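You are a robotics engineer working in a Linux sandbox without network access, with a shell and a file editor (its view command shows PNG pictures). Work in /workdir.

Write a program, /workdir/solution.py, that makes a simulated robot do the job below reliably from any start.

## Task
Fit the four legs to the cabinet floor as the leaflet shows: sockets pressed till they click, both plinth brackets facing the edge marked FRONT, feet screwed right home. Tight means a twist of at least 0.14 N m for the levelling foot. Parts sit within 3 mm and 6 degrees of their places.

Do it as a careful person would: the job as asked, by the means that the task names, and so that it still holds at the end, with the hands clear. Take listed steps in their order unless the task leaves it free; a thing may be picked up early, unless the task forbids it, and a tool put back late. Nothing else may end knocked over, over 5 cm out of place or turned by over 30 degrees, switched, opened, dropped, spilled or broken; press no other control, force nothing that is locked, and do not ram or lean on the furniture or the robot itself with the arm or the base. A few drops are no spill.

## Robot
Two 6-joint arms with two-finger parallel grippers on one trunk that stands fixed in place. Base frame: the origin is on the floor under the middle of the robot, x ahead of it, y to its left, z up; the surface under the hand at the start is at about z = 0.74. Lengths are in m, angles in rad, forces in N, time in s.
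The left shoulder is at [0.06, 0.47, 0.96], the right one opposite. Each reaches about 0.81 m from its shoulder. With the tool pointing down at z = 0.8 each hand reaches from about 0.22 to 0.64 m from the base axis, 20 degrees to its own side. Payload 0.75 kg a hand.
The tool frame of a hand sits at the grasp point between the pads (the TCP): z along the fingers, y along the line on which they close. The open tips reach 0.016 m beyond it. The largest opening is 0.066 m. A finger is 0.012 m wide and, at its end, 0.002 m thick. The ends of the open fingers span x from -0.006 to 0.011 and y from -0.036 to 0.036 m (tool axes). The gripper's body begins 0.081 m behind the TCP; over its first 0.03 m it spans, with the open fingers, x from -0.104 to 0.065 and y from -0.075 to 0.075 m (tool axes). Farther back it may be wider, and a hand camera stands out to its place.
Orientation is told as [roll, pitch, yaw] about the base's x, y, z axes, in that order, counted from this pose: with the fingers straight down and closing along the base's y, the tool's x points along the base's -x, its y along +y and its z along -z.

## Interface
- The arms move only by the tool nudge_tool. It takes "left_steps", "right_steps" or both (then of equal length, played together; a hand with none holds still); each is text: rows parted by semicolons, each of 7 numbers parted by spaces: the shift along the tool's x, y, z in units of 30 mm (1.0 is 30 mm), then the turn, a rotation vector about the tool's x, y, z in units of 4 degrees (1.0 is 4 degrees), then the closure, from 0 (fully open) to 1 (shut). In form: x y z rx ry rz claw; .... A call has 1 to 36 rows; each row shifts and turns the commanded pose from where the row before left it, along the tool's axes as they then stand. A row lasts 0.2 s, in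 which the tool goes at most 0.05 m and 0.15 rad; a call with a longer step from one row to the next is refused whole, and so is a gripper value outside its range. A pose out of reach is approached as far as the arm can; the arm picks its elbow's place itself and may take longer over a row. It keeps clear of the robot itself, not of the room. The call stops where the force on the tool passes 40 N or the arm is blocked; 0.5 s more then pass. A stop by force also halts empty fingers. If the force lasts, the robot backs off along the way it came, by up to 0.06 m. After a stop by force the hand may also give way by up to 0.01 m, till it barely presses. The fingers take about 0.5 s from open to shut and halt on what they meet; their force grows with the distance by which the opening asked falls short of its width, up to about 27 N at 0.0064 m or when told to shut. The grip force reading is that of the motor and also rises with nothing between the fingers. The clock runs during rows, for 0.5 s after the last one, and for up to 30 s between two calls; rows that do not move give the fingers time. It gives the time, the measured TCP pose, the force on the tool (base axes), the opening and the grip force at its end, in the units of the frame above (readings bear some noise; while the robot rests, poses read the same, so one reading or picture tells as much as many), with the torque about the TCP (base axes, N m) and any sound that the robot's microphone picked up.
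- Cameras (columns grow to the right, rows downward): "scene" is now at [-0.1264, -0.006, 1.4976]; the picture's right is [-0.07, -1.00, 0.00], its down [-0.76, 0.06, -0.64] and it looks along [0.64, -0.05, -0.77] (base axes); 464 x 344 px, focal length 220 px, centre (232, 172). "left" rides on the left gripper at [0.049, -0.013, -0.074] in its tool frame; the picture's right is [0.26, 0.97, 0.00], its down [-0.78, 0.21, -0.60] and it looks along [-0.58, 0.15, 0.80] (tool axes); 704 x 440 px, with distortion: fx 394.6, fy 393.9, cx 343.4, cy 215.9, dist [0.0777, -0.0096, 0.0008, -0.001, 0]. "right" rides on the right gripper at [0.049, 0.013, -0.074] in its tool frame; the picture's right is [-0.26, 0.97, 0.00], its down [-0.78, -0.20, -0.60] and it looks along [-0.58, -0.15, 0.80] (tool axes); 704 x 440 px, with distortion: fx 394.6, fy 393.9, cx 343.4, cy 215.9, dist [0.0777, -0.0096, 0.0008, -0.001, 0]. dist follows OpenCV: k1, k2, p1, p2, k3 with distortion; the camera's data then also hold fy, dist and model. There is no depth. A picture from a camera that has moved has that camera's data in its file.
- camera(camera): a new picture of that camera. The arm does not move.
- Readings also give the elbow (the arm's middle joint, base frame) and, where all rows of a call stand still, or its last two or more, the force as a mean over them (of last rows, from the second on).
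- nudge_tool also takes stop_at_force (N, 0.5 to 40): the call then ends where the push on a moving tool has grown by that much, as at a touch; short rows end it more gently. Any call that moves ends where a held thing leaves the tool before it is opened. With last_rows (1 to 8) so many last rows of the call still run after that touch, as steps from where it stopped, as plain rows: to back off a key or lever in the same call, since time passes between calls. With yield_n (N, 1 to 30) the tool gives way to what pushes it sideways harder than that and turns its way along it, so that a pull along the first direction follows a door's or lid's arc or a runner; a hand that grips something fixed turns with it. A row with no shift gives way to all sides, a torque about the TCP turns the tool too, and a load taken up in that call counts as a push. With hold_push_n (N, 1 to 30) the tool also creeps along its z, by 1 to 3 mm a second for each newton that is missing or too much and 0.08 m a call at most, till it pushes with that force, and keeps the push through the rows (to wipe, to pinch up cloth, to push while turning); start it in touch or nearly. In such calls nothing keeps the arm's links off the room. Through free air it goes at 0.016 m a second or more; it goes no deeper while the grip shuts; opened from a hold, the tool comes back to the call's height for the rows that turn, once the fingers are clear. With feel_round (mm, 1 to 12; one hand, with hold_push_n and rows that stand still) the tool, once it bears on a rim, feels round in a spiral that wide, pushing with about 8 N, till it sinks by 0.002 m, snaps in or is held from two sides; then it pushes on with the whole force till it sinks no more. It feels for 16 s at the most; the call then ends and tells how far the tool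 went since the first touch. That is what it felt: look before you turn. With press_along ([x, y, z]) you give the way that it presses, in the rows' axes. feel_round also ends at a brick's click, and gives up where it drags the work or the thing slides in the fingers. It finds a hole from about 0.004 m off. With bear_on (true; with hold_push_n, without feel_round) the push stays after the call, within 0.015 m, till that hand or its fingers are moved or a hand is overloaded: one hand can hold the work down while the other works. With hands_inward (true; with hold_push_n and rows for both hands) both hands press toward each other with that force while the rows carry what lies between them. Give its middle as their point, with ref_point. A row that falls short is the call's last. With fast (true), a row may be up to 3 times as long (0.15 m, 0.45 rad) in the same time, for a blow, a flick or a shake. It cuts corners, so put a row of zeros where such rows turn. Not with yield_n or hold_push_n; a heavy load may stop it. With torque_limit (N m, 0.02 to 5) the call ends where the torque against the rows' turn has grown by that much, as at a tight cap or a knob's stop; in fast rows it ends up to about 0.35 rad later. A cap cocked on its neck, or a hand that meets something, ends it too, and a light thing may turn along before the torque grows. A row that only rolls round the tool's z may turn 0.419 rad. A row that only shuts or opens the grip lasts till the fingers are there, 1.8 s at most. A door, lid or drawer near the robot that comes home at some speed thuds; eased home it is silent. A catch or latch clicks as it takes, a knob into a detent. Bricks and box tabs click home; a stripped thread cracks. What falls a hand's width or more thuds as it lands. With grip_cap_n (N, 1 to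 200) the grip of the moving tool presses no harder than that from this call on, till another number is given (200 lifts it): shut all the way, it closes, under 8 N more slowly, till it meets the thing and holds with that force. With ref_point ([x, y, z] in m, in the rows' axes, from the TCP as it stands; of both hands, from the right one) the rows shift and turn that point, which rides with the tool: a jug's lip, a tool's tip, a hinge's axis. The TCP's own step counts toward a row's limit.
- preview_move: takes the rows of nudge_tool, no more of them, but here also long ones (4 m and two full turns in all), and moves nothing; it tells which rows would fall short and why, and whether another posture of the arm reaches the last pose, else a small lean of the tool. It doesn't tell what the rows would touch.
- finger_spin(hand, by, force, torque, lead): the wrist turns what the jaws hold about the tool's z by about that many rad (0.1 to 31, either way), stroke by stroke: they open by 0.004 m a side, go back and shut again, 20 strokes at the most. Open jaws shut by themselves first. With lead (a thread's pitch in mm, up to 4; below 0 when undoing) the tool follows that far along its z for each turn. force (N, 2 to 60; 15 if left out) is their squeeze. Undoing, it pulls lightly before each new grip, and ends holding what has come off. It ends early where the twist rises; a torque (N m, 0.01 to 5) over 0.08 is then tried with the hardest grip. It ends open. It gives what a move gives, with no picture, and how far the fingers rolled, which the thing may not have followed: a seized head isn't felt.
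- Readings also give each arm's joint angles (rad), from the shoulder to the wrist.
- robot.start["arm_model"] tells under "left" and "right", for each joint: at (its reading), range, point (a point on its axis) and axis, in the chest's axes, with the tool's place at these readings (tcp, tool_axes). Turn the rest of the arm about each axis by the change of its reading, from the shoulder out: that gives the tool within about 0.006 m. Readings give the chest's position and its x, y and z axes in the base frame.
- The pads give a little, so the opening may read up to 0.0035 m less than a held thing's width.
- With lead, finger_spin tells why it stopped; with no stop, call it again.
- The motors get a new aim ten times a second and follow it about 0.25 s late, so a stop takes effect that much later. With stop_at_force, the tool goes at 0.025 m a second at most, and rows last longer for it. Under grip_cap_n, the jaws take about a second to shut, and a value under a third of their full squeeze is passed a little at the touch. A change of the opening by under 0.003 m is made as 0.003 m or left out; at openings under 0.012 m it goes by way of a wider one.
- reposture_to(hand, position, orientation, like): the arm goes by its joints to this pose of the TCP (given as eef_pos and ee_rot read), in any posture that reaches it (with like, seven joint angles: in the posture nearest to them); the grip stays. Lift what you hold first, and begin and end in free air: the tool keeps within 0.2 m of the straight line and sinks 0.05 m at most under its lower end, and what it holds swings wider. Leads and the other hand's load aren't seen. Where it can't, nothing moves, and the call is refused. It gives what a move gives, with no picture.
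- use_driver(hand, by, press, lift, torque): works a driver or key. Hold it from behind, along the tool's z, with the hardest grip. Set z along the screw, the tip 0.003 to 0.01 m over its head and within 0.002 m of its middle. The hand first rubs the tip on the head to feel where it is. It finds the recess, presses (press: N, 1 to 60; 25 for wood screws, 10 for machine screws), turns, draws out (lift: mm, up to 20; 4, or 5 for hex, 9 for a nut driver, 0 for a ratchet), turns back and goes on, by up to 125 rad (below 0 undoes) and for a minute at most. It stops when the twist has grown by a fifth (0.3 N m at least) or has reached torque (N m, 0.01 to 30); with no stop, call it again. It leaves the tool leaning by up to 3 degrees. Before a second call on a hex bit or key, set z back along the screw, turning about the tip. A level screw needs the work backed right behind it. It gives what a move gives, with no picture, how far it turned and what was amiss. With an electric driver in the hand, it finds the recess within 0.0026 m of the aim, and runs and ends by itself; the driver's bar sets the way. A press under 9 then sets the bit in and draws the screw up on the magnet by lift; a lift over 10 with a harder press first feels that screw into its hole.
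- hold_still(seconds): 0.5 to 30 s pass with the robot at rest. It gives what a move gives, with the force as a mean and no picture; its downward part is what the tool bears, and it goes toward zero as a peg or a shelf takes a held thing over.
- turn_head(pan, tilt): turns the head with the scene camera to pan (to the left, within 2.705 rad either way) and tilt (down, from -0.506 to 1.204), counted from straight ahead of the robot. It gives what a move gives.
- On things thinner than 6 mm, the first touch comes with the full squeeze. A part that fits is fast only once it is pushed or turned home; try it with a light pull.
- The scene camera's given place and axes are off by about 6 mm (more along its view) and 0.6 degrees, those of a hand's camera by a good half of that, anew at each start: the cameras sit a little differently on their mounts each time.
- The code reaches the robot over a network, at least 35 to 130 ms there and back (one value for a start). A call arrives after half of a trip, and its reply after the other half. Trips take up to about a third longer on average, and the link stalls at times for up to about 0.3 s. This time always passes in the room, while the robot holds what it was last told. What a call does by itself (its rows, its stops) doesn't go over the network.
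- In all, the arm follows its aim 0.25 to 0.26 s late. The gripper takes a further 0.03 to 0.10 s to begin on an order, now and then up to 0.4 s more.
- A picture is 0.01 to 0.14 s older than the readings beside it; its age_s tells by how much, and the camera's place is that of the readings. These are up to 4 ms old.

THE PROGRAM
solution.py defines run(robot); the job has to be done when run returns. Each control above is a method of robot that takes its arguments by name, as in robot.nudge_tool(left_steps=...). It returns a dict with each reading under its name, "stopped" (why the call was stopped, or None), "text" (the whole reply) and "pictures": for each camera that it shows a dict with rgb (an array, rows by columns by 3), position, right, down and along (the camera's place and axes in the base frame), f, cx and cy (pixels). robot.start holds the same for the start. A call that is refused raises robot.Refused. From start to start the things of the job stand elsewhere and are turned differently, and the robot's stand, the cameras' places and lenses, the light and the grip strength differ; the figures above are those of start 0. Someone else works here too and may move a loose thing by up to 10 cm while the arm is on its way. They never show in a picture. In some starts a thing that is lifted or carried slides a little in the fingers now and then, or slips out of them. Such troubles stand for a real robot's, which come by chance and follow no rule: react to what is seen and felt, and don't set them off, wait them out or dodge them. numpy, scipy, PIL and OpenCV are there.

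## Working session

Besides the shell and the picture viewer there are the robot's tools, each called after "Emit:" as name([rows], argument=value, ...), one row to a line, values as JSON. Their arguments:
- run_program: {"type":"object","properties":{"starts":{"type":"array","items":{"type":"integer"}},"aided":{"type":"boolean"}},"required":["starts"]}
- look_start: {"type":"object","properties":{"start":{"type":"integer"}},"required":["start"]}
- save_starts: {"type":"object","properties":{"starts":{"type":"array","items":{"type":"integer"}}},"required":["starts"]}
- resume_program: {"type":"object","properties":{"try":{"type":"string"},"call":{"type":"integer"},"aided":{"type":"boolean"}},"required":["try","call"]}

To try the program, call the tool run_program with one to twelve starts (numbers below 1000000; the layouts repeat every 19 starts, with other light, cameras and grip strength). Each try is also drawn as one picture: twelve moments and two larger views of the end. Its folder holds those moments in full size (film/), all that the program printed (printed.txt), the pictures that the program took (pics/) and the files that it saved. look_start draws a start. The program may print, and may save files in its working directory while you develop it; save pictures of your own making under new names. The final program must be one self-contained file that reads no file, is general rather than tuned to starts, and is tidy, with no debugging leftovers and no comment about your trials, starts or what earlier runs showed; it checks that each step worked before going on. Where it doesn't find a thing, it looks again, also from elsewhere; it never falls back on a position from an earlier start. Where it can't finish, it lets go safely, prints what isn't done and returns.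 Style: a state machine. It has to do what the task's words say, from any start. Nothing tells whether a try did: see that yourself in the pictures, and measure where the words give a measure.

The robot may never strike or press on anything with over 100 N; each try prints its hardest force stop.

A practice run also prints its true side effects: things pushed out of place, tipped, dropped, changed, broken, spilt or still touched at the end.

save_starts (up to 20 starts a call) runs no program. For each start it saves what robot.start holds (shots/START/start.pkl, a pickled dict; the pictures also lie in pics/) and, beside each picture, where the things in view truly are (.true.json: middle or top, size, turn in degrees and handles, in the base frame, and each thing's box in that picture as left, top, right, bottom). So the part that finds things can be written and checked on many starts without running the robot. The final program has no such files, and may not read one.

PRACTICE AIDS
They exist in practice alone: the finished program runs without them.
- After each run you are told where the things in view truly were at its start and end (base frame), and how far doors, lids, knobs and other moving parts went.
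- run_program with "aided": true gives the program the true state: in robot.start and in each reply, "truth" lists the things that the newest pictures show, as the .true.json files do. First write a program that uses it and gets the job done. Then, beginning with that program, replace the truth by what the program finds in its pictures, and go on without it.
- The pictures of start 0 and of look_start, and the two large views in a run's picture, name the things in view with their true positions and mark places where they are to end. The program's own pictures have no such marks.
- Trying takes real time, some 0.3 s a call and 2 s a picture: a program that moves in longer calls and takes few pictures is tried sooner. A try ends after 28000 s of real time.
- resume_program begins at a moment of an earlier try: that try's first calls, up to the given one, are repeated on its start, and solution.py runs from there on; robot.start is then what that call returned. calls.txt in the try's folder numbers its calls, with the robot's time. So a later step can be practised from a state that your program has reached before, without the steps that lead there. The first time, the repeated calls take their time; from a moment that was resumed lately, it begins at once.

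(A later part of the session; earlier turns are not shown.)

```bash
cd /workdir && cat src/40_arm.py src/45_survey.py src/50_kinds.py
```

```text
# ----------------------------------------------------------------------------
# One arm: its true pose, and moves that allow for its sag and friction
# ----------------------------------------------------------------------------

JOINTS = [0, 1, 3, 4, 5, 6]
FULL_OPENING, FULL_SQUEEZE = 0.066, 200
SAG = np.array([0, -21, -6, 0, 0, 0]) / 1e3
PLAY = np.array([3.6, 13, 2, 0.3, 0.3, 2]) / 1e3
STIFFNESS = np.array([65, 215, 215, 31, 60, 20])
# Joint offsets, tool twist, give of four joints under gravity, and the shoulder's twist.
ERROR_SIGMA = np.r_[np.array([1.5, 1, 1, 3.5, 2.5, 3]) * DEG, spread(0.7, 1.5, 0.2, 0.2),
                    [0.02, 0.03, 0.03, 0.04], spread(1.5, 1.5, 0.3, 0.3)]
STILL = np.zeros(6)


def screws(axes, pivots, point):
    """Columns of the shift and turn at a point for unit turns about the axes."""
    return np.vstack([np.cross(axes, point - pivots).T, axes.T])


def split(pose, other):
    """The way between two poses as rows that the robot accepts."""
    way = gap(pose, other)
    count = int(max(np.linalg.norm(way[:3]) / 0.049, np.linalg.norm(way[3:]) / 0.147)) + 1
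    stops = [blend(pose, other, k / count) for k in range(count + 1)]
    return [gap(a, b) for a, b in zip(stops, stops[1:])]


class Arm:
    """Poses are those of the true tool. goal holds the joint angles that the last row was to
    reach, aim what the motors were told for that, slack the part of it that friction takes, and
    load the part that makes the tool push."""

    def __init__(self, robot, side):
        self.robot, self.side = robot, side
        self.sign = 1 if side == "left" else -1
        model, chest = robot.start["arm_model"][side], np.array(robot.start["chest position"])
        self.zero = np.array(model["at"])[JOINTS]
        self.limits = np.array(model["range"])[JOINTS].T
        self.pivots = np.array(model["point"])[JOINTS] + chest
        self.axes = unit(np.array(model["axis"])[JOINTS])
        self.tip = frame(model["tcp"] + chest, nearest_rotation(np.array(model["tool_axes"]).T))
        self.shoulder = self.pivots[1]
        self.span = np.linalg.norm(np.diff(self.pivots[[1, 2, 4]], axis=0), axis=1).sum()
        self.lowest_rise = np.arcsin(unit(self.pivots[2] - self.shoulder)[2]) - (self.limits[1, 1] - self.zero[1])
        self.hand_length = np.linalg.norm(self.tip[:3, 3] - self.pivots[4])
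        self.lens = Picture(robot.start["pictures"][side])
        self.drawn_mount = self.mount = inverse(self.tip) @ self.lens.pose
        self.errors = np.zeros(len(ERROR_SIGMA))
        self.slack = self.load = STILL
        self.claw = 0.0
        self.clicks = 0
        self.read(robot.start)
        self.goal = self.angles
        self.anchor()

    # Kinematics

    def chain(self, angles):
        """The tool's pose as it is read, and each joint's pivot and axis, at these angles."""
        pose, pivots, axes = np.eye(4), np.empty((6, 3)), np.empty((6, 3))
        for j in range(6):
            pivots[j], axes[j] = moved(pose, self.pivots[j]), pose[:3, :3] @ self.axes[j]
            turn = exp_rot(self.axes[j] * (angles[j] - self.zero[j]))
            pose = pose @ frame(self.pivots[j] - turn @ self.pivots[j], turn)
        return pose @ self.tip, pivots, axes

    def levers(self, angles):
        """How gravity bears on the second to fifth joint."""
        pose, pivots, axes = self.chain(angles)
        arms = np.array([(pivots[2] + pivots[4]) / 2, pivots[4], pose[:3, 3], pose[:3, 3]]) - pivots[1:5]
        return arms[:, 0] * axes[1:5, 1] - arms[:, 1] * axes[1:5, 0]

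    def true_chain(self, angles):
        offsets = self.errors[:6] + np.r_[0, self.levers(angles) * self.errors[12:16], 0]
        pose, pivots, axes = self.chain(angles + offsets)
        stand = nudged(frame(self.shoulder), self.errors[16:]) @ frame(-self.shoulder)
        return stand @ nudged(pose, self.errors[6:12]), moved(stand, pivots), axes @ stand[:3, :3].T

    def error_slopes(self, angles):
        """The tool's pose, and how it shifts and turns in the base's axes with each error."""
        pose, pivots, axes = self.true_chain(angles)
        joints = screws(axes, pivots, pose[:3, 3])
        stand = np.c_[np.eye(6)[:, :3], screws(np.eye(3), self.shoulder, pose[:3, 3])]
        return pose, np.c_[joints, np.kron(np.eye(2), pose[:3, :3]), joints[:, 1:5] * self.levers(angles), stand]

    def solve(self, target, angles, chain):
        """The joint angles near the given ones that bring the chain closest to the target."""
        for _ in range(40):
            pose, pivots, axes = chain(angles)
            miss = np.r_[target[:3, 3] - pose[:3, 3], log_rot(target[:3, :3] @ pose[:3, :3].T)]
            if np.abs(miss).max() < 2e-5:
                break
            slopes = screws(axes, pivots, pose[:3, 3])
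            step = np.linalg.solve(slopes.T @ slopes + 2e-5 * np.eye(6), slopes.T @ miss)
            angles = np.clip(angles + step * min(1, 0.3 / np.abs(step).max()), *self.limits)
        return angles

    def wrist(self, poses):
        """The way from the shoulder to the wrist with the tool at these poses."""
        return poses[..., :3, 3] - self.hand_length * poses[..., :3, 2] - self.shoulder

    def posture(self, pose):
        """The joint angles for a pose, with the wrist wound up the least."""
        wrist = self.wrist(pose)
        plain = np.r_[self.axes[0, 2] * np.arctan2(wrist[1], wrist[0]), self.zero[1:3], 0, self.zero[4], 0]
        angles = self.solve(pose, plain, self.true_chain)
        if abs(angles[5]) < self.limits[1, 5]:
            return angles
        return self.solve(pose, angles * (1, 1, 1, 1, 1, -1), self.true_chain)

    def within_reach(self, pose, share=0.98):
        """The pose, drawn in toward the shoulder if it needs more than that share of the arm's span."""
        wrist = self.wrist(pose)
        excess = np.hypot(*wrist[:2]) - np.sqrt((share * self.span) ** 2 - wrist[2] ** 2)
        return shifted(pose, -max(excess, 0) * unit(wrist * (1, 1, 0)))

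    @property
    def pose(self):
        return self.true_chain(self.angles)[0]

    # Moves

    def read(self, reply):
        side = self.side
        turn = Rotation.from_euler("xyz", reply[side + "_ee_rot"]).as_matrix() @ TOOL_DOWN
        angles = np.array(reply[side + "_joint angles"])[JOINTS]
        self.angles = self.solve(frame(reply[side + "_eef_pos"], turn), angles, self.chain)
        self.opening = reply[side + "_opening"]
        self.force = np.array(reply[side + "_wrist_force"])  #dbg
        self.listen(reply)
        if "commanded pose" in reply["text"]:
            self.slack, self.load, self.goal, self.aim = -SAG, STILL, self.angles, self.angles
        return reply

    def listen(self, reply):
        sounds = " ".join(line for line in reply["text"].splitlines() if line.startswith("heard"))
        self.clicks += "snap" in sounds or "click" in sounds

    def anchor(self, share=1.0):
        """Takes a share of the last miss to be lasting, so that the next rows make up for it."""
        self.goal = self.goal + share * (self.angles - self.goal)
        self.aim = self.goal + SAG + self.slack + self.load

    def rows_to(self, target, push=0.0):
        """The rows that carry the motors' aim on to the target, and beyond it for a downward push."""
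        goal = self.solve(target, self.goal, self.true_chain)
        self.slack = np.clip(self.slack + 2.3 * (goal - self.goal), -PLAY, PLAY)
        pose, pivots, axes = self.chain(goal)
        self.load = -push * screws(axes, pivots, pose[:3, 3])[2] / STIFFNESS
        aim = goal + SAG + self.slack + self.load
        rows = split(self.chain(self.aim)[0], self.chain(aim)[0])
        self.goal, self.aim = goal, aim
        return rows

    def steps(self, rows):
        values = [(*row[:3] / 0.03, *row[3:] / (4 * DEG), self.claw) for row in rows]
        return {self.side + "_steps": "; ".join(" ".join("%.5f" % value for value in row) for row in values)}

    def send(self, rows, **options):
        """Plays the rows and tells whether they ran to their end."""
        for first in range(0, len(rows), 36):
            if self.read(self.robot.nudge_tool(**self.steps(rows[first:first + 36]), **options))["stopped"]:
                return False
        return True

    def follow(self, *targets, speed=0.2, **options):
        """Goes on from the last goal through the targets in straight lines."""
        pose, rows = self.true_chain(self.goal)[0], []
        for target in targets:
            way = gap(pose, target)
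            count = int(max(np.linalg.norm(way[:3]) / (0.2 * speed), np.linalg.norm(way[3:]) / 0.13)) + 1
            for k in range(count):
                rows += self.rows_to(blend(pose, target, (k + 1) / count))
            pose = target
        return self.send(rows + [STILL], **options)

    def move(self, *targets, **options):
        """Goes through the targets from where the free tool truly is, which makes up for earlier misses."""
        self.anchor()
        return self.follow(*targets, **options)

    def press(self, *targets, push=0.0):
        """Goes through the targets, bearing down with about that force."""
        first, *others = [self.rows_to(target, push) for target in targets]
        return self.send([row / 2 for row in first for _ in range(2)] + sum(others, []) + [STILL])

    def line_up(self, target, point, heights, within):
        """Comes down toward the target by the given heights, till a point of the tool stands right above it."""
        for step, height in enumerate(heights):
            self.anchor(0.75 if step else 1.0)
            self.follow(raised(target, height))
            miss = moved(self.pose, point) - moved(raised(target, height), point)
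            askew = np.linalg.norm(gap(self.pose, target)[3:])
            log("line_up", step, np.round(miss * 1e3, 1), round(askew / DEG, 2))  #dbg
            if height == heights[-1] and np.linalg.norm(miss * (1, 1, 0.4)) < within and askew < within * 800 * DEG:
                break

    def land(self, target):
        """Comes down on the target without ever turning back, which would leave the joints' friction in doubt."""
        self.follow(raised(target, 0.015))
        for height in (0.012, 0.009, 0.0065, 0.004, 0):
            self.anchor(0.35)
            log("land", np.round((self.pose[:3, 3] - target[:3, 3]) * 1e3, 1))  #dbg
            self.follow(raised(target, height))
        log("landed", np.round((self.pose[:3, 3] - target[:3, 3]) * 1e3, 1))  #dbg

    def roll(self, angle, **options):
        """Turns the tool about its own axis, by its last joint alone."""
        count = int(abs(angle) / 0.415) + 1
        return self.send([np.r_[0, 0, 0, 0, 0, angle / count]] * count + [STILL], **options)

    def centre_on(self, target):
        """Rolls the open hand round to a pose on its own axis, and makes up for its drift."""
        self.roll((self.posture(target) - self.angles)[5] * np.sign(self.axes[5] @ self.tip[:3, 2]))
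        self.line_up(target, np.zeros(3), (0, 0, 0, 0), 0.002)

    def grip(self, opening, squeeze=FULL_SQUEEZE):
        self.claw = float(np.clip(1 - opening / FULL_OPENING, 0, 1))
        self.send([STILL] * 2, grip_cap_n=squeeze)

    # The hand's camera

    def look(self):
        reply = self.robot.camera(camera=self.side)
        self.listen(reply)
        picture = Picture(reply["pictures"][self.side])
        self.angles = self.solve(picture.pose @ inverse(self.drawn_mount), self.angles, self.chain)
        return self.sited(picture, self.pose)

    def sited(self, picture, pose):
        """The picture as one that is taken with the tool at that pose."""
        picture.pose, picture.white = pose @ self.mount, self.lens.white
        picture.screens = [(finger_shape(self.opening), inverse(self.mount), 0.0007)]
        return picture

    def find_mount(self):
        """Learns where the camera sits on the hand from the fingers' edges. In the brightest
        of all its pictures so far, nothing else is dark."""
        self.lens.rgb = np.maximum(self.lens.rgb, self.look().rgb)
        fingers, drawn = finger_shape(self.opening), inverse(self.drawn_mount)
        doubt = doubt_of(spread(3.5, 7, 0.2, 0.2))
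        outlines = self.lens.showing(np.maximum(self.lens.rgb, 0.5 * np.percentile(self.lens.rgb, 80)))
        fit = locate(outlines, fingers, drawn, doubt, count=12000)
        fit = refine(self.lens.showing(self.lens.rgb), fingers, fit.pose, doubt, drawn, reaches=(3, 2))
        log("mount", self.side, round(fit.match, 2), f6(gap(self.drawn_mount, inverse(fit.pose))))  #dbg
        if fit.match > 0.85:
            self.mount = inverse(fit.pose)
        return fit.match > 0.85


def move_together(paths):
    """Takes each arm through its own list of poses, all in step and in short rows."""
    rows = {}
    for arm, path in paths.items():
        arm.anchor()
        rows[arm] = [np.sum(arm.rows_to(pose), 0) for pose in path] + [STILL]
    for first in range(0, len(rows[arm]), 36):
        steps = {key: text for arm in paths for key, text in arm.steps(rows[arm][first:first + 36]).items()}
        reply = arm.robot.nudge_tool(**steps)
        for arm in paths:
            arm.read(reply)
        if reply["stopped"]:
            break
# ----------------------------------------------------------------------------
# Calibration of both arms on the cabinet floor, whose place is tracked with them
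# ----------------------------------------------------------------------------

class Survey:
    """Least squares over the sightings of the floor. The unknowns are the errors of
    both arms, then the floor's x, y, z and yaw."""

    def __init__(self, arms, floor):
        self.arms = arms
        self.state = np.r_[np.zeros(2 * len(ERROR_SIGMA)), floor[:3, 3], yaw_of(floor)]
        self.covariance = np.diag(np.r_[ERROR_SIGMA, ERROR_SIGMA, 0, 0, 0.01, 0] ** 2)
        self.loosen(15, 3)

    @property
    def floor(self):
        return upright(*self.state[-4:])

    def loosen(self, shift, turn, expected=None):
        """Allows for the floor having moved by about so many mm and degrees, from the expected pose if one is given."""
        if expected is not None:
            self.state[[-4, -3, -1]] = *expected[:2, 3], yaw_of(expected)
        self.covariance[[-4, -3, -1], [-4, -3, -1]] += np.square([shift / 1e3, shift / 1e3, turn * DEG])
        self.prior, self.stiffness, self.sightings = self.state.copy(), np.linalg.inv(self.covariance), []

    def slopes(self, arm, angles):
        """The floor's expected pose in the camera's frame, and its twist for each unknown."""
        tool, rates = arm.error_slopes(angles)
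        floor, own = self.floor, self.arms.index(arm) * len(ERROR_SIGMA) + np.arange(len(ERROR_SIGMA))
        table = np.zeros((6, len(self.state)))
        table[:3, own] = -rates[:3] - np.cross(rates[3:].T, floor[:3, 3] - tool[:3, 3]).T
        table[3:, own] = -rates[3:]
        table[[0, 1, 2, 5], [-4, -3, -2, -1]] = 1
        return inverse(tool @ arm.mount) @ floor, np.kron(np.eye(2), floor[:3, :3].T) @ table

    def sight(self, arm, picture):
        """Looks for the floor in the arm's newest picture and learns from it."""
        pose, table = self.slopes(arm, arm.angles)
        doubt = table @ self.covariance @ table.T
        unsure = np.trace(doubt[:3, :3]) > 1e-4
        fit = locate(picture, FLOOR, pose, 2 * doubt + doubt_of(spread(1, 1, 0.3, 0.3)), 8000 if unsure else 500)
        log("sight", arm.side, round(fit.match, 2), int(fit.support), f6(gap(inverse(pose) @ inverse(arm.mount), inverse(fit.pose) @ inverse(arm.mount))))  #dbg
        shot(picture, "floor", [(FLOOR, fit.pose)])  #dbg
        if fit.match < (0.6 if unsure else 0.75) or fit.support < 35:
            return False
        at_tool = transport(inverse(fit.pose) @ inverse(arm.mount))
        noise = at_tool @ np.diag(spread(0.5, 0.5, 0.12, 0.12) ** 2) @ at_tool.T
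        weight = np.linalg.inv(np.linalg.inv(fit.information + np.eye(6)) + noise)
        self.sightings.append((arm, arm.angles, fit.pose, weight))
        for robust in (False, False, True):
            self.update(robust)
        picture.pose = arm.pose @ arm.mount
        return True

    def update(self, robust):
        normal, pull = self.stiffness.copy(), self.stiffness @ (self.prior - self.state)
        for arm, angles, seen, weight in self.sightings:
            pose, table = self.slopes(arm, angles)
            miss = gap(pose, seen)
            trust = 1 / (1 + miss @ weight @ miss / 15) if robust else 1.0
            normal += trust * table.T @ weight @ table
            pull += trust * table.T @ weight @ miss
        self.covariance = np.linalg.inv(normal)
        self.state = self.state + self.covariance @ pull
        self.arms[0].errors, self.arms[1].errors = self.state[:-4].reshape(2, -1)
# ----------------------------------------------------------------------------
# The kinds of part, the ways to hold them and the ways they can rest
# ----------------------------------------------------------------------------

PAD = np.array([0.0033, 0, 0.008])
FINGERTIP = np.array([-0.0014, 0, 0.016])
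THREAD_PITCH, THREAD_LENGTH = 0.003, 0.0117
ERECT = 25 * DEG
LEGS = [(-1, 1), (-1, -1), (1, 1), (1, -1)]
LEG_NAMES = ["front left", "front right", "back left", "back right"]
FRONT_LEGS = LEGS[:2]
ALL_ROUND = range(0, 360, 15)
WORKING_TILTS = (0, 8, 15, 22, 29, 36, 43, 50)
REACHING_TILTS = WORKING_TILTS[4:]
RIGHTING_TILTS = range(57, 332, 7)


def finger_face(margin):
    """Points on the inner face of a finger that is widened by a margin, midway between the two."""
    return np.array([(x, 0, 0.016 + margin - 0.051 * share) for share in np.linspace(0, 1, 18)
                     for x in np.linspace(-0.0014 - margin - 0.0182 * share, 0.0083 + margin + 0.0104 * share, 11)])


def hold(spot, width, turns, tilts, cost=0.0):
    """Tool poses that grip a spot of a part, from each turn and with each tilt, with its width and their cost."""
    spot = (0, 0, spot) if np.isscalar(spot) else spot
    return [(tool_at(spot, turn * DEG, tilt * DEG) @ frame(-PAD), width, cost) for turn in turns for tilt in tilts]


class Kind:
    """seat is how high the part's frame stands over the floor once it is put in, lead how far it
    slides to get there, and pushes are the forces that are tried on it in turn; the tool may be
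    tilted by fit_tilt for that. A lean is a turn about the part's x and y, in degrees: stances
    gives each lean at which it can be let go, with the lean that it then tips into."""

    def __init__(self, name, shape, legs, symmetry, seat, lead, pushes, fit_tilt, holds, stances,
                 yaw_doubt=0, racked=None, thread=0.0):
        self.name, self.shape, self.legs, self.symmetry = name, shape, legs, symmetry
        self.seat, self.lead, self.pushes, self.racked = seat, lead, pushes, racked
        self.fit_tilt, self.yaw_doubt = fit_tilt * DEG, yaw_doubt * DEG
        self.thread, self.mouth, self.round = thread, lead + thread, symmetry > 2
        self.corners = np.vstack(shape.corners)
        self.bulk = Shape(shape.colour)
        self.bulk.hull(self.corners)
        self.centre = moved(holds[0][0], PAD)
        points, tangents, sides = shape.samples(np.ones(3))
        some = np.linspace(0, len(points) - 1, 100).astype(int)
        self.edges = points[some], tangents[some], 0 * sides[some]
        roomy = finger_face(0.0025)
        clean = [(grip, width, cost) for grip, width, cost in holds if self.width(grip, roomy) < width + 0.005]
        self.grips, self.widths, self.awkward = map(np.array, zip(*clean))
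        self.releases = np.array([self.standing(lean) for lean in stances])
        self.tipping = np.array([self.tip(lean, rest) for lean, rest in stances.items()])
        self.rests = [self.standing(lean) for lean, rest in stances.items() if lean == rest]

    def width(self, grip, face=finger_face(0.0)):
        """How far apart the fingers stay when they shut on the part."""
        return sum(1 - self.shape.entries(moved(grip, (0, w, 0)), moved(grip, face), length=2).min() for w in (1, -1))

    def standing(self, lean):
        """The pose at which the part touches the level z = 0 with that lean."""
        pose = frame(rotation=exp_rot(np.radians((*lean, 0))))
        return raised(pose, -moved(pose, self.corners)[:, 2].min())

    def tip(self, lean, rest):
        """The step in its own frame by which the part tips over its lowest corner."""
        before, after = self.standing(lean), self.standing(rest)
        corner = self.corners[moved(before, self.corners)[:, 2].argmin()]
        return inverse(before) @ shifted(after, (moved(before, corner) - moved(after, corner)) * (1, 1, 0))

    def settled(self, pose):
        """Where the part comes to rest when it is let go at that pose."""
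        return pose @ self.tipping[np.argmax(self.releases[:, 2, :3] @ pose[2, :3])]

    def alike(self, pose, other):
        """Whether the part would look about the same at the two poses."""
        step = inverse(self.normalised(pose)) @ other
        turned = step[2, 2] < np.cos(20 * DEG) or not (self.round or abs(step[0, 0]) > np.cos(20 * DEG))
        return not turned and np.linalg.norm(moved(step, self.centre) - self.centre) < 0.008

    def normalised(self, pose):
        """Of the poses that look the same, the one for which the holds and rests are given."""
        if self is BRACKET and pose[2, 2] < 0:
            return pose @ frame(BRACKET_TOP * UP, np.diag([1, -1, -1]))
        if self.round and lean_of(pose) > ERECT:
            return pose @ upright(yaw=np.arctan2(-pose[2, 1], -pose[2, 0]))
        return pose @ upright(yaw=np.pi) if self is SOCKET and pose[2, 1] < pose[2, 0] else pose

    def misfit(self, grips):
        """What it costs to put the part in with these grips."""
        tilt = np.arccos(np.clip(-grips[..., 2, 2], -1, 1))
        firm = grips[..., 2, :] @ (*PAD, 1) < self.corners[:, 2].max() + 0.002
        return np.where(firm & (tilt < self.fit_tilt), 2 * (tilt / self.fit_tilt) ** 2, np.inf)


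def stable(*leans):
    return {lean: lean for lean in ((0, 0),) + leans}


SOCKET = Kind(
    "socket", socket_shape(), LEGS, symmetry=2, seat=0.0, lead=PEG_LENGTH, pushes=(12, 22, 30, 35, 45), fit_tilt=18,
    holds=(hold(0.021, 0.040, (0, 180), WORKING_TILTS)
           + hold(0.021, 0.040, (90, 270), WORKING_TILTS, 0.2)
           + hold(0.021, 0.040, (0, 90, 180, 270), RIGHTING_TILTS, 1)
           + hold(0.0025, 0.056, (0, 180), RIGHTING_TILTS, 1)),
    stances={**stable((107.5, 0), (0, 125.6), (0, 180)), (18, 0): (0, 0), (0, 14): (0, 0), (0, 28): (0, 0)},
    yaw_doubt=1.2)
TUBE = Kind(
    "tube", tube_shape(), LEGS, symmetry=4, seat=SOCKET_TOP, lead=TENON_LENGTH, pushes=(12, 22, 30), fit_tilt=18,
    holds=(hold(0.040, 0.032, ALL_ROUND, WORKING_TILTS)
           + hold(0.040, 0.032, (0, 180), RIGHTING_TILTS, 1)
           + hold(0.026, 0.032, (0, 180), RIGHTING_TILTS, 1.5)
           + hold(0.053, 0.032, (0, 180), RIGHTING_TILTS, 1.5)),
    stances=stable((0, 94.5)), yaw_doubt=5.5, racked=0.030)
BRACKET = Kind(
    "bracket", bracket_shape(), FRONT_LEGS, symmetry=1, seat=SOCKET_TOP + FLANGE_TOP, lead=TUBE_TOP - FLANGE_TOP,
    pushes=(3, 10), fit_tilt=26,
    holds=(hold(0.011, 0.042, (0, 180), WORKING_TILTS)
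           + hold(0.011, 0.042, (-11, 11, 169, 191), WORKING_TILTS, 0.3)
           + hold(0.011, 0.042, (-22, 22, 158, 202), WORKING_TILTS, 1.5)
           + hold(0.011, 0.042, (0, 180), RIGHTING_TILTS, 1)
           + hold((-0.030, 0, 0.011), 0.047, (0,), REACHING_TILTS)
           + hold((-0.030, 0, 0.011), 0.047, (-10, 10), REACHING_TILTS, 2)
           + hold((-0.009, -0.015, 0.011), 0.047, (90,), REACHING_TILTS)
           + hold((-0.009, -0.015, 0.011), 0.047, (80, 100), REACHING_TILTS, 2)
           + hold((-0.009, 0.015, 0.011), 0.047, (270,), REACHING_TILTS)
           + hold((-0.009, 0.015, 0.011), 0.047, (260, 280), REACHING_TILTS, 2)),
    stances={**stable((0, -90)), (0, -25): (0, 0)})
FOOT = Kind(
    "foot", foot_shape(), LEGS, symmetry=12, seat=SOCKET_TOP + TUBE_TOP + THREAD_LENGTH,
    lead=STEM_LENGTH - THREAD_LENGTH, pushes=(2, 6), fit_tilt=26,
    holds=(hold(0.008, 0.052, ALL_ROUND, WORKING_TILTS)
           + hold(0.006, 0.052, (0, 180), RIGHTING_TILTS, 1)
           + hold(-0.016, 0.019, (0, 180), RIGHTING_TILTS, 1)
           + hold(-0.016, 0.019, ALL_ROUND, (180,), 1)),
    stances={**stable((0, 60), (0, 180)), (0, 82): (0, 60)}, racked=0.034, thread=THREAD_LENGTH)
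KINDS = [SOCKET, TUBE, BRACKET, FOOT]


def on_leg(leg, height, yaw=0.0):
    """A pose on a leg's axis, in the floor's frame."""
    return upright(leg[0] * LEG_X, leg[1] * LEG_Y, height, yaw)


class Part:
    """A part on the bench. merit tells how well it was seen; a leaning one is in none of its kind's rests.
    Once it is fitted it has a leg and a place in the floor's frame, and stands proud of that until it is fast."""

    def __init__(self, kind, pose, racked=False, leaning=False, merit=0.0):
        self.kind, self.pose, self.racked, self.leaning, self.merit = kind, pose, racked, leaning, merit
        self.leg = self.place = None
        self.proud, self.fast = 0.0, False

    @property
    def middle(self):
        return moved(self.pose, self.kind.centre)

    @property
    def erect(self):
        return lean_of(self.pose) < ERECT
```

```bash
cd /workdir && cat src/55_planner.py src/58_strays.py src/60_bench.py
```

```text
# ----------------------------------------------------------------------------
# Choosing grips and ways that the arms can reach without touching anything
# ----------------------------------------------------------------------------

def hand_points(opening):
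    """Points on the hand, with some room to spare round all but the fingertips."""
    points = []
    for share in (0, 0.15, 0.35, 0.6, 1.0):
        xs = np.array([-0.0014, 0.0035, 0.0083]) + share * np.array([-0.021, 0, 0.013])
        ys = opening / 2 + np.array([0, 0.002]) + share * np.array([0.005, 0.024])
        points += [(x, w * y, 0.016 - 0.051 * share) for x in xs for y in ys for w in (1, -1)]
    points += [(x, y, -0.075) for x in np.linspace(-0.108, 0.069, 7) for y in np.linspace(-0.08, 0.08, 6)]
    points += [(x, y, -0.111) for x in (-0.11, 0.071) for y in np.linspace(-0.08, 0.08, 6)]
    points += [(x, y, z) for x, z in ((0.035, -0.056), (0.072, -0.066)) for y in (-0.035, 0, 0.035)]
    points += [(x, y, z) for z in (-0.16, -0.22) for x, y in ring_points(0.06, np.arange(8) * np.pi / 4)]
    return np.array(points)


def snug(width):
    """The least opening with which the fingers safely come down round something of that width."""
    return min(width + 0.013, FULL_OPENING)


HAND = hand_points(FULL_OPENING)
TRUNK_ROOM = 0.23
GRIP_DOUBT = 0.003


class Terrain:
    """The height of everything on the table, on a grid, with each thing widened by a margin."""
    CELL, CORNER, SIZE = 0.004, np.array([0.0, -0.8]), np.array([280, 400])
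    DECK_EDGE, DECK_TOP = 0.175, 0.84

    def __init__(self, table, things, margin):
        heights = np.full(self.SIZE, table, np.float32)
        heights[:round(self.DECK_EDGE / self.CELL)] = self.DECK_TOP
        solids = [moved(pose, corners) for shape, pose in things for corners in shape.corners]
        for corners in sorted(solids, key=lambda corners: corners[:, 2].max()):
            outline = cv2.convexHull(np.ascontiguousarray(self.cells(corners)[:, ::-1]))
            cv2.fillConvexPoly(heights, outline, max(corners[:, 2].max(), table))
        width = 2 * round(margin / self.CELL) + 1
        self.heights = cv2.dilate(heights, cv2.getStructuringElement(cv2.MORPH_ELLIPSE, (width, width)))

    def cells(self, points):
        return np.clip(np.rint((points[..., :2] - self.CORNER) / self.CELL), 0, self.SIZE - 1).astype(np.int32)

    def under(self, points):
        cells = self.cells(points)
        return self.heights[cells[..., 0], cells[..., 1]]

    def clearance(self, poses, points):
        """For each pose, how high the lowest of its points stands over what is under it."""
        placed = points @ poses[..., :3, :3].swapaxes(-1, -2) + poses[..., None, :3, 3]
        return (placed[..., 2] - self.under(placed)).min(-1)


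def strain(arm, tools):
    """What it costs the arm to bring its tool to each of these poses; endless where it cannot."""
    wrist, (x, y, z) = arm.wrist(tools), np.moveaxis(tools[..., :3, :3], -1, 0)
    stretch = np.linalg.norm(wrist + 0.015 * UP, axis=-1) / arm.span
    outward = unit(wrist * (1, 1, 0))
    rise, fold = np.arcsin(unit(wrist)[..., 2]), np.arccos(np.minimum(stretch, 1))
    slope, shoulder_room = (rise - fold)[..., None], rise + fold - arm.lowest_rise
    forearm = outward * np.cos(slope) + UP * np.sin(slope)
    hinge = np.cross(forearm, z)
    bend = np.sum(hinge * np.cross(UP, outward), -1)
    sway = np.sqrt(np.maximum(np.sum(hinge ** 2, -1) - bend ** 2, 0))
    roll = np.arctan2(np.sum(hinge * x, -1), np.sum(hinge * y, -1))
    lean = np.arccos(np.clip(-z[..., 2], -1, 1))
    cost = (np.maximum(stretch - 0.88, 0) / 0.06) ** 2 + (lean / (20 * DEG)) ** 2 + 0.5 * (roll / (90 * DEG)) ** 2
    cost += (np.maximum(0.5 - bend, 0) / 0.2) ** 2 + (np.maximum(0.11 - shoulder_room, 0) / 0.03) ** 2
    cost += (np.maximum(np.abs(roll) - 110 * DEG, 0) / (20 * DEG)) ** 2
    cost += (np.maximum(TRUNK_ROOM - np.linalg.norm((wrist + arm.shoulder)[..., :2], axis=-1), 0) / 0.015) ** 2
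    fine = (stretch < 0.972) & (stretch > 0.35) & (shoulder_room > 0) & (np.abs(roll) < 150 * DEG)
    fine &= (bend > 0.12 + 0.2 * sway) & (np.sum(forearm * z, -1) > np.cos(arm.limits[1, 4] - 0.2))
    return np.where(fine, cost, np.inf)


def effort(arm, tools, terrain, room=0.0):
    """The same, and endless also where the open hand has less than that room."""
    costs = strain(arm, tools)
    fine = costs < np.inf
    costs[fine] += np.where(terrain.clearance(tools[fine], HAND) > room, 0, np.inf)
    return costs


class Routes:
    """The cheapest ways for a part into one of the open seats, if need be by way of setting it
    down on the floor and taking it anew: with another grip or hand, or to stand it upright."""
    STOPS = np.mgrid[-0.1:0.05:0.035, -0.035:0.04:0.035].reshape(2, -1).T
    REGRASP = 4.0

    def __init__(self, arms, terrain, edge, kind, floor, legs, toppled):
        self.kind, self.terrain, self.floor = kind, terrain, floor
        turns = np.arange(kind.symmetry) * 2 * np.pi / kind.symmetry
        self.legs = [leg for leg in legs for _ in turns]
        homes = np.array([floor @ on_leg(leg, kind.seat, turn) for leg in legs for turn in turns])
        spots = np.array([floor @ upright(x, y, 0, yaw * DEG) for x, y in self.STOPS for yaw in ALL_ROUND])
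        stances = slice(None if toppled else 1)
        released = spots[:, None] @ kind.releases[stances]
        settled = released @ kind.tipping[stances]
        free = np.minimum(terrain.clearance(released, kind.corners), terrain.clearance(settled, kind.corners)) > -0.001
        released, settled = released[free], settled[free]
        tips = np.any(np.abs(released - settled) > 0.01, (1, 2))
        risk = 2 * tips + 30 * np.maximum(edge + 0.13 - settled[:, 0, 3], 0)
        self.places = np.concatenate([homes, released])
        misfit = kind.misfit(kind.grips)
        fitting = {arm: effort(arm, homes[:, None] @ kind.grips, terrain).min(0) + misfit for arm in arms}
        putting = {arm: effort(arm, released[:, None] @ kind.grips, terrain) for arm in arms}
        taking = {arm: effort(arm, settled[:, None] @ kind.grips, terrain) if toppled else putting[arm] for arm in arms}
        self.onward = {arm: fitting[arm] + kind.awkward for arm in arms}
        for _ in range(5):
            self.to_go = np.min([(taking[arm] + self.onward[arm]).min(1) for arm in arms], 0) + self.REGRASP + risk
            by_stop = {arm: (putting[arm] + self.to_go[:, None]).min(0, initial=np.inf) for arm in arms}
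            self.onward = {arm: np.minimum(fitting[arm], by_stop[arm]) + kind.awkward for arm in arms}

    def take(self, bench, part, failed):
        """The cost, arm and grip of the best way to take a part, away from the tool poses that have failed.
        A round part that has toppled can be gripped from any side."""
        rolls = ALL_ROUND if self.kind.round and not part.erect else [0]
        grips = np.array([upright(yaw=roll * DEG) @ self.kind.grips for roll in rolls])
        tools = part.pose @ grips
        extra = bench.crowding(part, tools, self.kind.widths)
        for tool in failed:
            extra += 3 * (np.linalg.norm((tools - tool)[..., :3, :] * (1, 1, 1, 20), axis=(-2, -1)) < 0.6)
        costs = {arm: strain(arm, tools) + onward + extra for arm, onward in self.onward.items()}
        arm = min(costs, key=lambda arm: costs[arm].min())
        return costs[arm].min(), arm, grips.reshape(-1, 4, 4)[costs[arm].argmin()]

    def put(self, arm, grip, regrasp):
        """For the part as it is held: the cost of its best place, that place on the floor, and a seat's leg."""
        fitting = np.full(len(self.legs), np.inf if regrasp else self.kind.misfit(grip))
        costs = effort(arm, self.places @ grip, self.terrain, -GRIP_DOUBT) + np.r_[fitting, self.to_go]
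        best = costs.argmin()
        return costs[best], inverse(self.floor) @ self.places[best], self.legs[best] if best < len(self.legs) else None


def way_over(arm, target, terrain, points, lowest):
    """Poses that lead up, across and down to the target with the points of the tool clear of everything."""
    start, turning = arm.pose, arm.posture(target) - arm.angles
    count = int(max(apart(start, target) / 0.038, np.linalg.norm(turning[3:]) / 0.2)) + 1
    shares = np.linspace(0, 1, count + 1)
    turns = [arm.true_chain(arm.angles + share * turning)[0][:3, :3] for share in shares]
    path = frames(start[:3, 3] + np.outer(shares, target[:3, 3] - start[:3, 3]), turns)
    height = max((path[:, 2, 3] - terrain.clearance(path, points)).max() + 0.018, lowest)
    path = [arm.within_reach(raised(pose, max(height - pose[2, 3], 0))) for pose in path]
    return path[:1] + path + path[-1:] + [target]
# ----------------------------------------------------------------------------
# Finding a part however it lies, in several pictures at once
# ----------------------------------------------------------------------------

class Clue:
    """What a picture shows of a kind's colour that its screens do not account for. worth tells for each
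    pixel how well a point of such a part would go there: 1 on that, 0 where nothing can be told, else less."""

    def __init__(self, picture, kind, table, edge):
        self.picture, self.kind, self.table = picture, kind, table
        self.blind, tinted = picture.covered(table, edge), picture.shows(kind.shape.colour)
        self.mask = cv2.morphologyEx(np.float32(tinted & ~self.blind), cv2.MORPH_OPEN, np.ones((2, 2)))
        outside = cv2.distanceTransform(np.uint8(~(tinted | self.blind)), cv2.DIST_L2, 3)
        self.worth = cv2.dilate(self.mask, np.ones((3, 3))) - np.clip(outside - 1, 0, 9) / 3

    def dense(self):
        """For each pixel, the share of its neighbourhood that is in the mask, against what a part should give."""
        return cv2.GaussianBlur(self.mask, (0, 0), 6) / (0.12 if self.kind is BRACKET else 0.35)

    def spots(self):
        """The middles of the patches that are large enough for a part, as points over the table."""
        dense = self.dense()
        y, x = np.nonzero((dense > 1) & (dense == cv2.dilate(dense, np.ones((21, 21)))))
        return self.picture.on_plane(2 * np.c_[x, y], self.table + 0.025) if len(x) else []

    def at(self, points):
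        pixels = self.picture.project(points)
        x, y = np.moveaxis(np.clip(pixels / 2, 0, self.picture.size // 2 - 1).astype(int), -1, 0)
        return self.worth[y, x] * self.picture.inside(pixels)

    def rate(self, poses, ground):
        """How well the part would account for this picture at each of the poses; what is under the ground is hidden."""
        points = self.kind.edges[0] @ poses[:, :3, :3].swapaxes(1, 2) + poses[:, None, :3, 3]
        filling = np.mean(self.at(points) * (points[..., 2] > ground.under(points) - 0.003), 1)
        in_view = inverse(self.picture.pose) @ poses
        return filling + merits(self.picture, self.kind.shape.colour, *self.kind.edges, in_view, self.blind)


def likeliest_poses(clues, spot, ground, count=10000, most=10):
    """Different poses near a spot at which a part accounts best for all the clues. They are
    climbed to from random ones: some at rest on the ground, some turned any way above it."""
    kind, random = clues[0].kind, np.random.default_rng(0)
    turns = Rotation.from_rotvec(np.outer(random.uniform(0, 2 * np.pi, 10 * count), UP)).as_matrix()
    rests = np.array(kind.rests)[random.integers(len(kind.rests), size=len(turns))]
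    middles = spot + random.uniform(-0.05, 0.05, (len(turns), 3))
    turns, middles[:, 2] = turns @ rests[:, :3, :3], ground.under(middles) + rests[:, 2] @ (*kind.centre, 1)
    turns[::2] = Rotation.from_quat(random.normal(size=(len(turns) // 2, 4))).as_matrix()
    middles[::2, 2] += random.uniform(-0.01, 0.045, len(turns) // 2)
    promise = sum(clue.at(middles + random.normal(size=(4, *middles.shape)) * 0.007).mean(0) for clue in clues)
    seeds = np.argsort(-promise)[:count]
    poses = frames(middles[seeds], turns[seeds])

    def rate(poses):
        flat = poses.reshape(-1, 4, 4) @ frame(-kind.centre)
        return sum(clue.rate(flat, ground) for clue in clues).reshape(poses.shape[:-2])

    rating = rate(poses)
    for size, keep in (1, 300), (1, 300), (0.7, 200), (0.5, 200), (0.3, 150), (0.2, 100), (0.1, 100):
        twists = random.normal(size=(keep, 16, 6)) * size * spread(4, 4, 12, 12) * (np.arange(16) > 0)[:, None]
        near = twisted(poses[np.argsort(-rating)[:keep], None], twists)
        rating = rate(near)
        poses, rating = near[np.arange(keep), rating.argmax(1)], rating.max(1)
    finds = []
    for pose in poses[np.argsort(-rating)] @ frame(-kind.centre):
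        if not any(kind.alike(pose, other) for other in finds):
            finds.append(kind.normalised(pose))
    return finds[:most]
# ----------------------------------------------------------------------------
# What is known of the bench
# ----------------------------------------------------------------------------

TABLE_HEIGHT = 0.74
FLOOR_LANE = FLOOR_HALF[1] + 0.055


def find_in_scene(picture, shape, rest, spots, yaws, least):
    """The level pose at which a large shape best fits the head camera's picture, or None."""
    doubt = doubt_of(spread(10, 6, 1, 3))
    fits = [locate(picture, shape, inverse(picture.pose) @ pose, doubt, 300, 1)
            for pose in detect(picture, shape, rest, spots, yaws * DEG, 4, 0.05)]
    best = max(fits, key=lambda fit: fit.support, default=None)
    log("scene", [round(fit.match, 2) for fit in fits], best and xyz(picture.pose @ best.pose))  #dbg
    return levelled(picture.pose @ best.pose, rest[2, 3]) if best and best.match > least else None


def find_floor(picture):
    top = TABLE_HEIGHT + FLOOR_THICK
    labels = picture.spots(cv2.dilate(np.uint8(picture.shows("blue")), np.ones((3, 3))) > 0, top, 0.012)
    return find_in_scene(picture, FLOOR, frame((-np.mean(LABEL_X), 0, top)), labels, np.arange(-90, 90, 5), 0.5)


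def find_leaflet(picture):
    spots = np.mgrid[0.55:0.92:0.015, -0.3:0.3:0.015].reshape(2, -1).T
    return find_in_scene(picture, LEAFLET, frame((0, 0, TABLE_HEIGHT)), spots, np.arange(-24, 25, 4), 0.6)


def find_table_edge(picture, floor):
    """How far ahead the table begins: where the picture darkens most, all the way across, before the floor."""
    xs = np.arange(0.18, floor[0, 3] - FLOOR_HALF[0], 0.002)
    points = np.stack(np.meshgrid(xs, np.arange(-0.5, 0.5, 0.01), TABLE_HEIGHT), -1)[:, :, 0]
    shades = cv2.remap(picture.channel("black")[0], np.float32(picture.project(points)), None, cv2.INTER_LINEAR)
    return xs[2 + np.median(shades[:, 4:] - shades[:, :-4], 0).argmax()]


def distance_to_go(floor, goal):
    """About how far the floor's corners are from where they would be at the goal."""
    return apart(floor, goal) + 0.2 * abs(wrap(yaw_of(goal) - yaw_of(floor)))


class Bench:
    """The floor, the parts that are not in a hand, the rack's pockets and the leaflet."""

    def __init__(self, survey, leaflet, edge):
        self.survey, self.edge = survey, edge
        self.fixtures = [] if leaflet is None else [(LEAFLET, leaflet)]
        self.known, self.pockets = [], []

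    @property
    def floor(self):
        return self.survey.floor

    @property
    def table(self):
        return self.floor[2, 3] - FLOOR_THICK

    @property
    def parts(self):
        return [self.placed(part) for part in self.known]

    def placed(self, part):
        """The part, with its pose brought up to date if it rides on the floor."""
        if part.leg:
            part.pose = self.floor @ raised(part.place, part.proud)
        return part

    def fit_in(self, part, leg, yaw=0.0):
        """Notes that a part has been put into its seat; a foot has its thread still to go."""
        part.leg, part.racked, part.leaning, part.proud = leg, False, False, part.kind.thread
        part.place = on_leg(leg, part.kind.seat - part.proud, yaw)
        self.known.append(self.placed(part))

    def loose(self, kind=None):
        return [part for part in self.parts if not part.leg and kind in (None, part.kind)]

    def fitted(self, kind, leg):
        return next((part for part in self.parts if part.kind is kind and part.leg == leg), None)

    def open_legs(self, kind):
        return [leg for leg in kind.legs if not self.fitted(kind, leg)]

    def done(self, kind, leg):
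        return any(part.kind is kind and part.leg == leg and part.fast for part in self.known)

    def missing(self):
        return [kind for kind in KINDS if sum(part.kind is kind for part in self.known) < len(kind.legs)]

    def forget_rack(self):
        self.known, self.pockets = [part for part in self.known if not part.racked], []

    def note_rack(self):
        """Takes the pockets from the parts in them. The tubes' square ends are hidden, but turned like the rows."""
        parts = [part for part in self.parts if part.racked]
        if len(parts) >= len(self.pockets):
            ways = [complex(*(a.pose - b.pose)[:2, 3]) for a in parts for b in parts if a is not b and a.kind is b.kind]
            yaw = np.angle(sum(way ** 4 / abs(way) ** 2 for way in ways)) / 4
            self.pockets = [upright(*part.pose[:2, 3], self.table, yaw) for part in parts]
        for part in parts:
            part.pose = upright(*part.pose[:3, 3], yaw_of(self.pockets[0]))

    def terrain(self, margin=0.006, parts=None, floor=True):
        """The heights of all that is known, or of the fixed things and the given parts."""
        things = [(part.kind.shape, part.pose) for part in (self.parts if parts is None else parts)]
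        things += [(POCKET, pocket) for pocket in self.pockets] + self.fixtures + [(FLOOR, self.floor)] * floor
        return Terrain(self.table, things, margin)

    def terrain_round(self, part, margin=0.006):
        return self.terrain(margin, [other for other in self.parts if other is not part])

    def crowding(self, part, tools, widths):
        """What it costs to take a part with the tool at these poses, where the part has these widths:
        nothing if the wide open hand has room to spare, more if only a snug one has, barely or perhaps."""
        roomy, tight = self.terrain_round(part), self.terrain_round(part, 0.003)
        hands = np.array([hand_points(snug(width)) for width in widths])
        least = tight.clearance(tools, hands)
        room = roomy.clearance(tools, HAND), roomy.clearance(tools, hands), least, least + GRIP_DOUBT
        return np.select(np.greater(room, 0), (0, 3, 8, 30), np.inf)

    def on_floor(self, pose):
        return np.all(np.abs((inverse(self.floor) @ pose)[:2, 3]) < FLOOR_HALF)

    def in_the_way(self, part):
        """Whether a loose part lies askew, or on the floor, or in the lane along which that is slid."""
        return part.leaning or (not part.racked and abs(moved(inverse(self.floor), part.middle)[1]) < FLOOR_LANE)

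    def work_place(self, arms, legs, origin):
        """The place nearest to its origin at which the floor has these legs in easy reach and over
        the table, and to which it can slide without meeting anything."""
        floor, terrain = self.floor, self.terrain(0.008, self.loose(), floor=False)
        rim = np.vstack(FLOOR.points[:4])[::2] + (0.002 - FLOOR_THICK) * UP
        options = np.mgrid[-0.2:0.001:0.01, -0.1:0.101:0.01, -20:21:4].reshape(3, -1).T
        places = np.array([shifted(origin, (x, y, 0)) @ upright(yaw=yaw * DEG) for x, y, yaw in options])
        tools = np.array([places @ on_leg(leg, FOOT.seat + 0.02) @ tool_at((0, 0, 0)) for leg in legs])
        stretch = np.min([np.linalg.norm(arm.wrist(tools), axis=-1) / arm.span for arm in arms], 0).max(0)
        overhang = self.edge - np.min([(places @ on_leg(leg, 0))[:, 0, 3] for leg in FRONT_LEGS], 0)
        blocked = sum(terrain.clearance(floor + share * (places - floor), rim) < 0 for share in np.linspace(0.2, 1, 5))
        way = np.hypot(*options.T[:2]) + 0.1 * np.abs(options[:, 2] * DEG)
        best = np.argmin(100 * np.maximum(stretch - 0.935, 0) + 60 * np.maximum(overhang, 0) + 30 * blocked + 10 * way)
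        log("work place", options[best], round(stretch[best], 3), blocked[best], round(overhang[best], 3))  #dbg
        return places[best]

    # Measuring in the hands' pictures

    def screened(self, picture, target=None):
        """The picture with screens for what may hide the target, or else the floor."""
        middle, radius, margin = (target.middle, 0.12, 0.0) if target else (self.floor[:3, 3], 0.35, 0.002)
        things = [(part.kind.bulk, part.pose) for part in self.parts
                  if part is not target and np.linalg.norm(part.middle - middle) < radius]
        if target and target.racked:
            things.append((POCKET, levelled(target.pose, self.table)))
        return picture.behind(things, margin)

    def clue(self, picture, kind):
        things = [(part.kind.bulk, part.pose) for part in self.parts] + self.fixtures
        return Clue(picture.behind(things, 0.002), kind, self.table, self.edge + 0.005)

    def sight_floor(self, arm, picture):
        found = self.survey.sight(arm, self.screened(picture))
        picture.pose = arm.pose @ arm.mount
        return found

    def balance(self, arm, picture):
        """Learns how the arm's camera shows the floor's white."""
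        points = np.mgrid[-0.08:0.13:0.01, -0.1:0.1:0.01, 0:1].reshape(3, -1).T
        arm.lens.white = np.percentile(picture.colours_at(moved(self.floor, points)), 60, 0)

    def blur(self, picture, point):
        """How poorly a picture would tell where a point of the floor lies, in mm."""
        pose = inverse(picture.pose) @ self.floor
        outline = Outline(self.screened(picture), FLOOR, pose)
        slopes = pose_slopes(picture, pose, outline.points, outline.normals)[1] @ transport(frame(point))[:, [0, 1, 5]]
        doubt = np.linalg.inv(slopes.T @ slopes / 36 ** 2 + 1e3 * np.eye(3))
        return 1e3 * np.sqrt(np.diag(doubt) @ (1, 1, 0.05 ** 2)) + max(70 - len(slopes), 0) / 2

    def examine(self, picture, part, sigma, count=1500):
        """Fits a part near where it is expected; sigma is the spread of its pose. Gives the fit and its pose."""
        if part.kind.round and abs(part.pose[2, 2]) > np.cos(ERECT):
            sigma = np.r_[sigma[:5], 0.1 * DEG]
        level = transport(frame(part.kind.centre, part.pose[:3, :3].T))
        doubt = level @ doubt_of(sigma) @ level.T
        if part.kind is TUBE and not part.erect:
            doubt[5, 5] += (20 * DEG) ** 2
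        expected = inverse(picture.pose) @ part.pose
        fit = locate(self.screened(picture, part), part.kind.shape, expected, doubt, count, 1 + (count > 500))
        return fit, picture.pose @ fit.pose

    def measure(self, picture, part, shift, count):
        """Corrects the pose of a loose part by up to about so many mm; a leaning one also in height and lean."""
        fit, seen = self.examine(picture, part, spread(shift, *((2, 3) if part.leaning else (0.7, 0.4)), 6), count)
        if part.kind.round:
            seen = seen @ upright(yaw=-gap(part.pose, seen)[5])
        return fit, seen if part.leaning else slid(part.pose, seen)

    def confirm(self, picture, part):
        """Looks for a loose part where it is expected, and corrects its place."""
        fit, pose = self.measure(picture, part, 4 if part.leaning else 8, 1500)
        log("confirm", part.kind.name, round(fit.match, 2), int(fit.support), f6(gap(part.pose, pose)))  #dbg
        shot(picture, part.kind.name, [(part.kind.shape, fit.pose)])  #dbg
        if fit.match < 0.5 or fit.support < 50:
            return False
        part.pose = pose
        return True

    def tenon_turn(self, picture, tube):
        """By how much a standing tube's square end is turned from what is believed; None if that does not show."""
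        picture, pose = self.screened(picture, tube), inverse(picture.pose) @ tube.pose
        doubt = doubt_of(spread(0.4, 0.4, 0.1, 0.5))
        fits = [refine(picture, TENON, pose @ upright(yaw=yaw * DEG), doubt, reaches=(3, 2))
                for yaw in range(-45, 45, 3)]
        best = max(fits, key=lambda fit: fit.match * fit.support)
        log("tenon", round(best.match, 2), int(best.support), f6(gap(pose, best.pose)))  #dbg
        shot(picture, "tenon", [(TENON, best.pose)])  #dbg
        return gap(pose, best.pose)[5] if best.match > 0.65 and best.support > 15 else None

    def candidates(self, picture, kind):
        """Parts of a kind that may be in the picture as they are laid out."""
        rest = raised(frame((0, 0, kind.racked)) if kind.racked else kind.rests[0], self.table)
        dense = Clue(picture, kind, self.table, self.edge).dense()
        spots = picture.spots(dense > 1, moved(rest, kind.centre)[2], 0.004, 0.55)
        yaws = [0.0] if kind.round else np.arange(0, 360 / kind.symmetry, 10) * DEG
        poses = detect(picture, kind.shape, rest, spots, yaws, len(kind.legs) + 2)
        return [Part(kind, pose, racked=bool(kind.racked)) for pose in poses if not self.on_floor(pose)]

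    def take_stock(self, picture):
        """Adds the parts that the picture shows, where no better seen one is known."""
        for kind in self.missing():
            settled = [part for part in self.parts if part.leg or part.merit > 0.8]
            for part in self.candidates(picture, kind):
                rivals = [other for other in self.parts if np.linalg.norm((other.middle - part.middle)[:2]) < 0.032]
                if any(other in settled for other in rivals):
                    continue
                known, self.known = self.known, [other for other in self.known if other not in rivals]
                fit, part.pose = self.measure(picture, part, 3, 150)
                part.merit = fit.match * min(fit.support / 100, 1)
                found = fit.match > 0.68 and part.merit > max([0.55] + [other.merit for other in rivals])
                self.known = self.known + [part] if found else known
                if found: log("stock", kind.name, part.racked, round(fit.match, 2), int(fit.support), xyz(part.pose))  #dbg
        self.note_rack()
        shot(picture, "stock", [(part.kind.shape, inverse(picture.pose) @ part.pose) for part in self.parts])  #dbg
        keep("stock", (plain(picture), self.floor, picture.screens[0][1]))  #dbg

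    def find_stray(self, pictures, kind, spot):
        """Adds the part of a kind that lies near a spot, if all the pictures agree on one."""
        keep("stray", ([(plain(p), p.screens[0][1], p.white) for p in pictures], kind.name, spot, snapshot(self)))  #dbg
        clues, ground, finds = [self.clue(picture, kind) for picture in pictures], self.terrain(0, []), []
        for pose in likeliest_poses(clues, spot, ground):
            part, matches = Part(kind, pose, leaning=True), []
            for picture in pictures * 2:
                fit, part.pose = self.examine(picture, part, spread(2, 2, 4, 4), 100)
                matches.append(fit.match * min(fit.support / 60, 1))
            filling = np.mean([clue.at(moved(part.pose, kind.edges[0])) for clue in clues])
            part.merit = np.mean(matches[-len(pictures):]) + 0.5 * filling
            finds.append(part)
            part.note = (np.round(matches[-len(pictures):], 2), round(filling, 2), xyz(part.pose))  #dbg
        for part in sorted(finds, key=lambda part: -part.merit)[:3]: log("stray", kind.name, round(part.merit, 2), *part.__dict__.pop("note"))  #dbg
        part = max(finds, key=lambda part: part.merit)
        part.first = part.pose  #dbg
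        fits = [self.examine(picture, part, spread(2, 2, 1, 1), 100) for picture in pictures]
        lines = [(picture.pose[:3, 3], moved(seen, kind.centre), fit.match ** 4 * fit.support)
                 for picture, (fit, seen) in zip(pictures, fits)]
        part.pose = shifted(part.pose, crossing(lines, part.middle) - part.middle)
        for picture in pictures: shot(picture, "stray", [(kind.shape, inverse(picture.pose) @ part.pose)])  #dbg
        if part.merit > 0.75:
            self.adopt(part, ground)
        return part  #dbg

    def adopt(self, part, ground):
        """Notes a stray part: as put in if it has dropped into an open seat, else as resting or as it was seen."""
        kind, pose = part.kind, part.kind.normalised(part.pose)
        for leg in self.open_legs(kind):
            off = gap(self.floor @ on_leg(leg, kind.seat - kind.thread), pose)
            if np.hypot(*off[:2]) < 0.003 and off[2] < kind.mouth - 0.5 * kind.lead and kind is not BRACKET:
                return self.fit_in(part, leg, off[5] - wrap(off[5], 2 * np.pi / kind.symmetry))
        for rest in kind.rests:
            resting = slid(raised(rest, ground.under(part.middle)), pose)
            if pose[2, :3] @ rest[2, :3] > np.cos(6 * DEG) and -0.009 < pose[2, 3] - resting[2, 3] < 0.004:
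                pose, part.leaning = resting, False
        part.pose = pose
        self.known.append(part)
```

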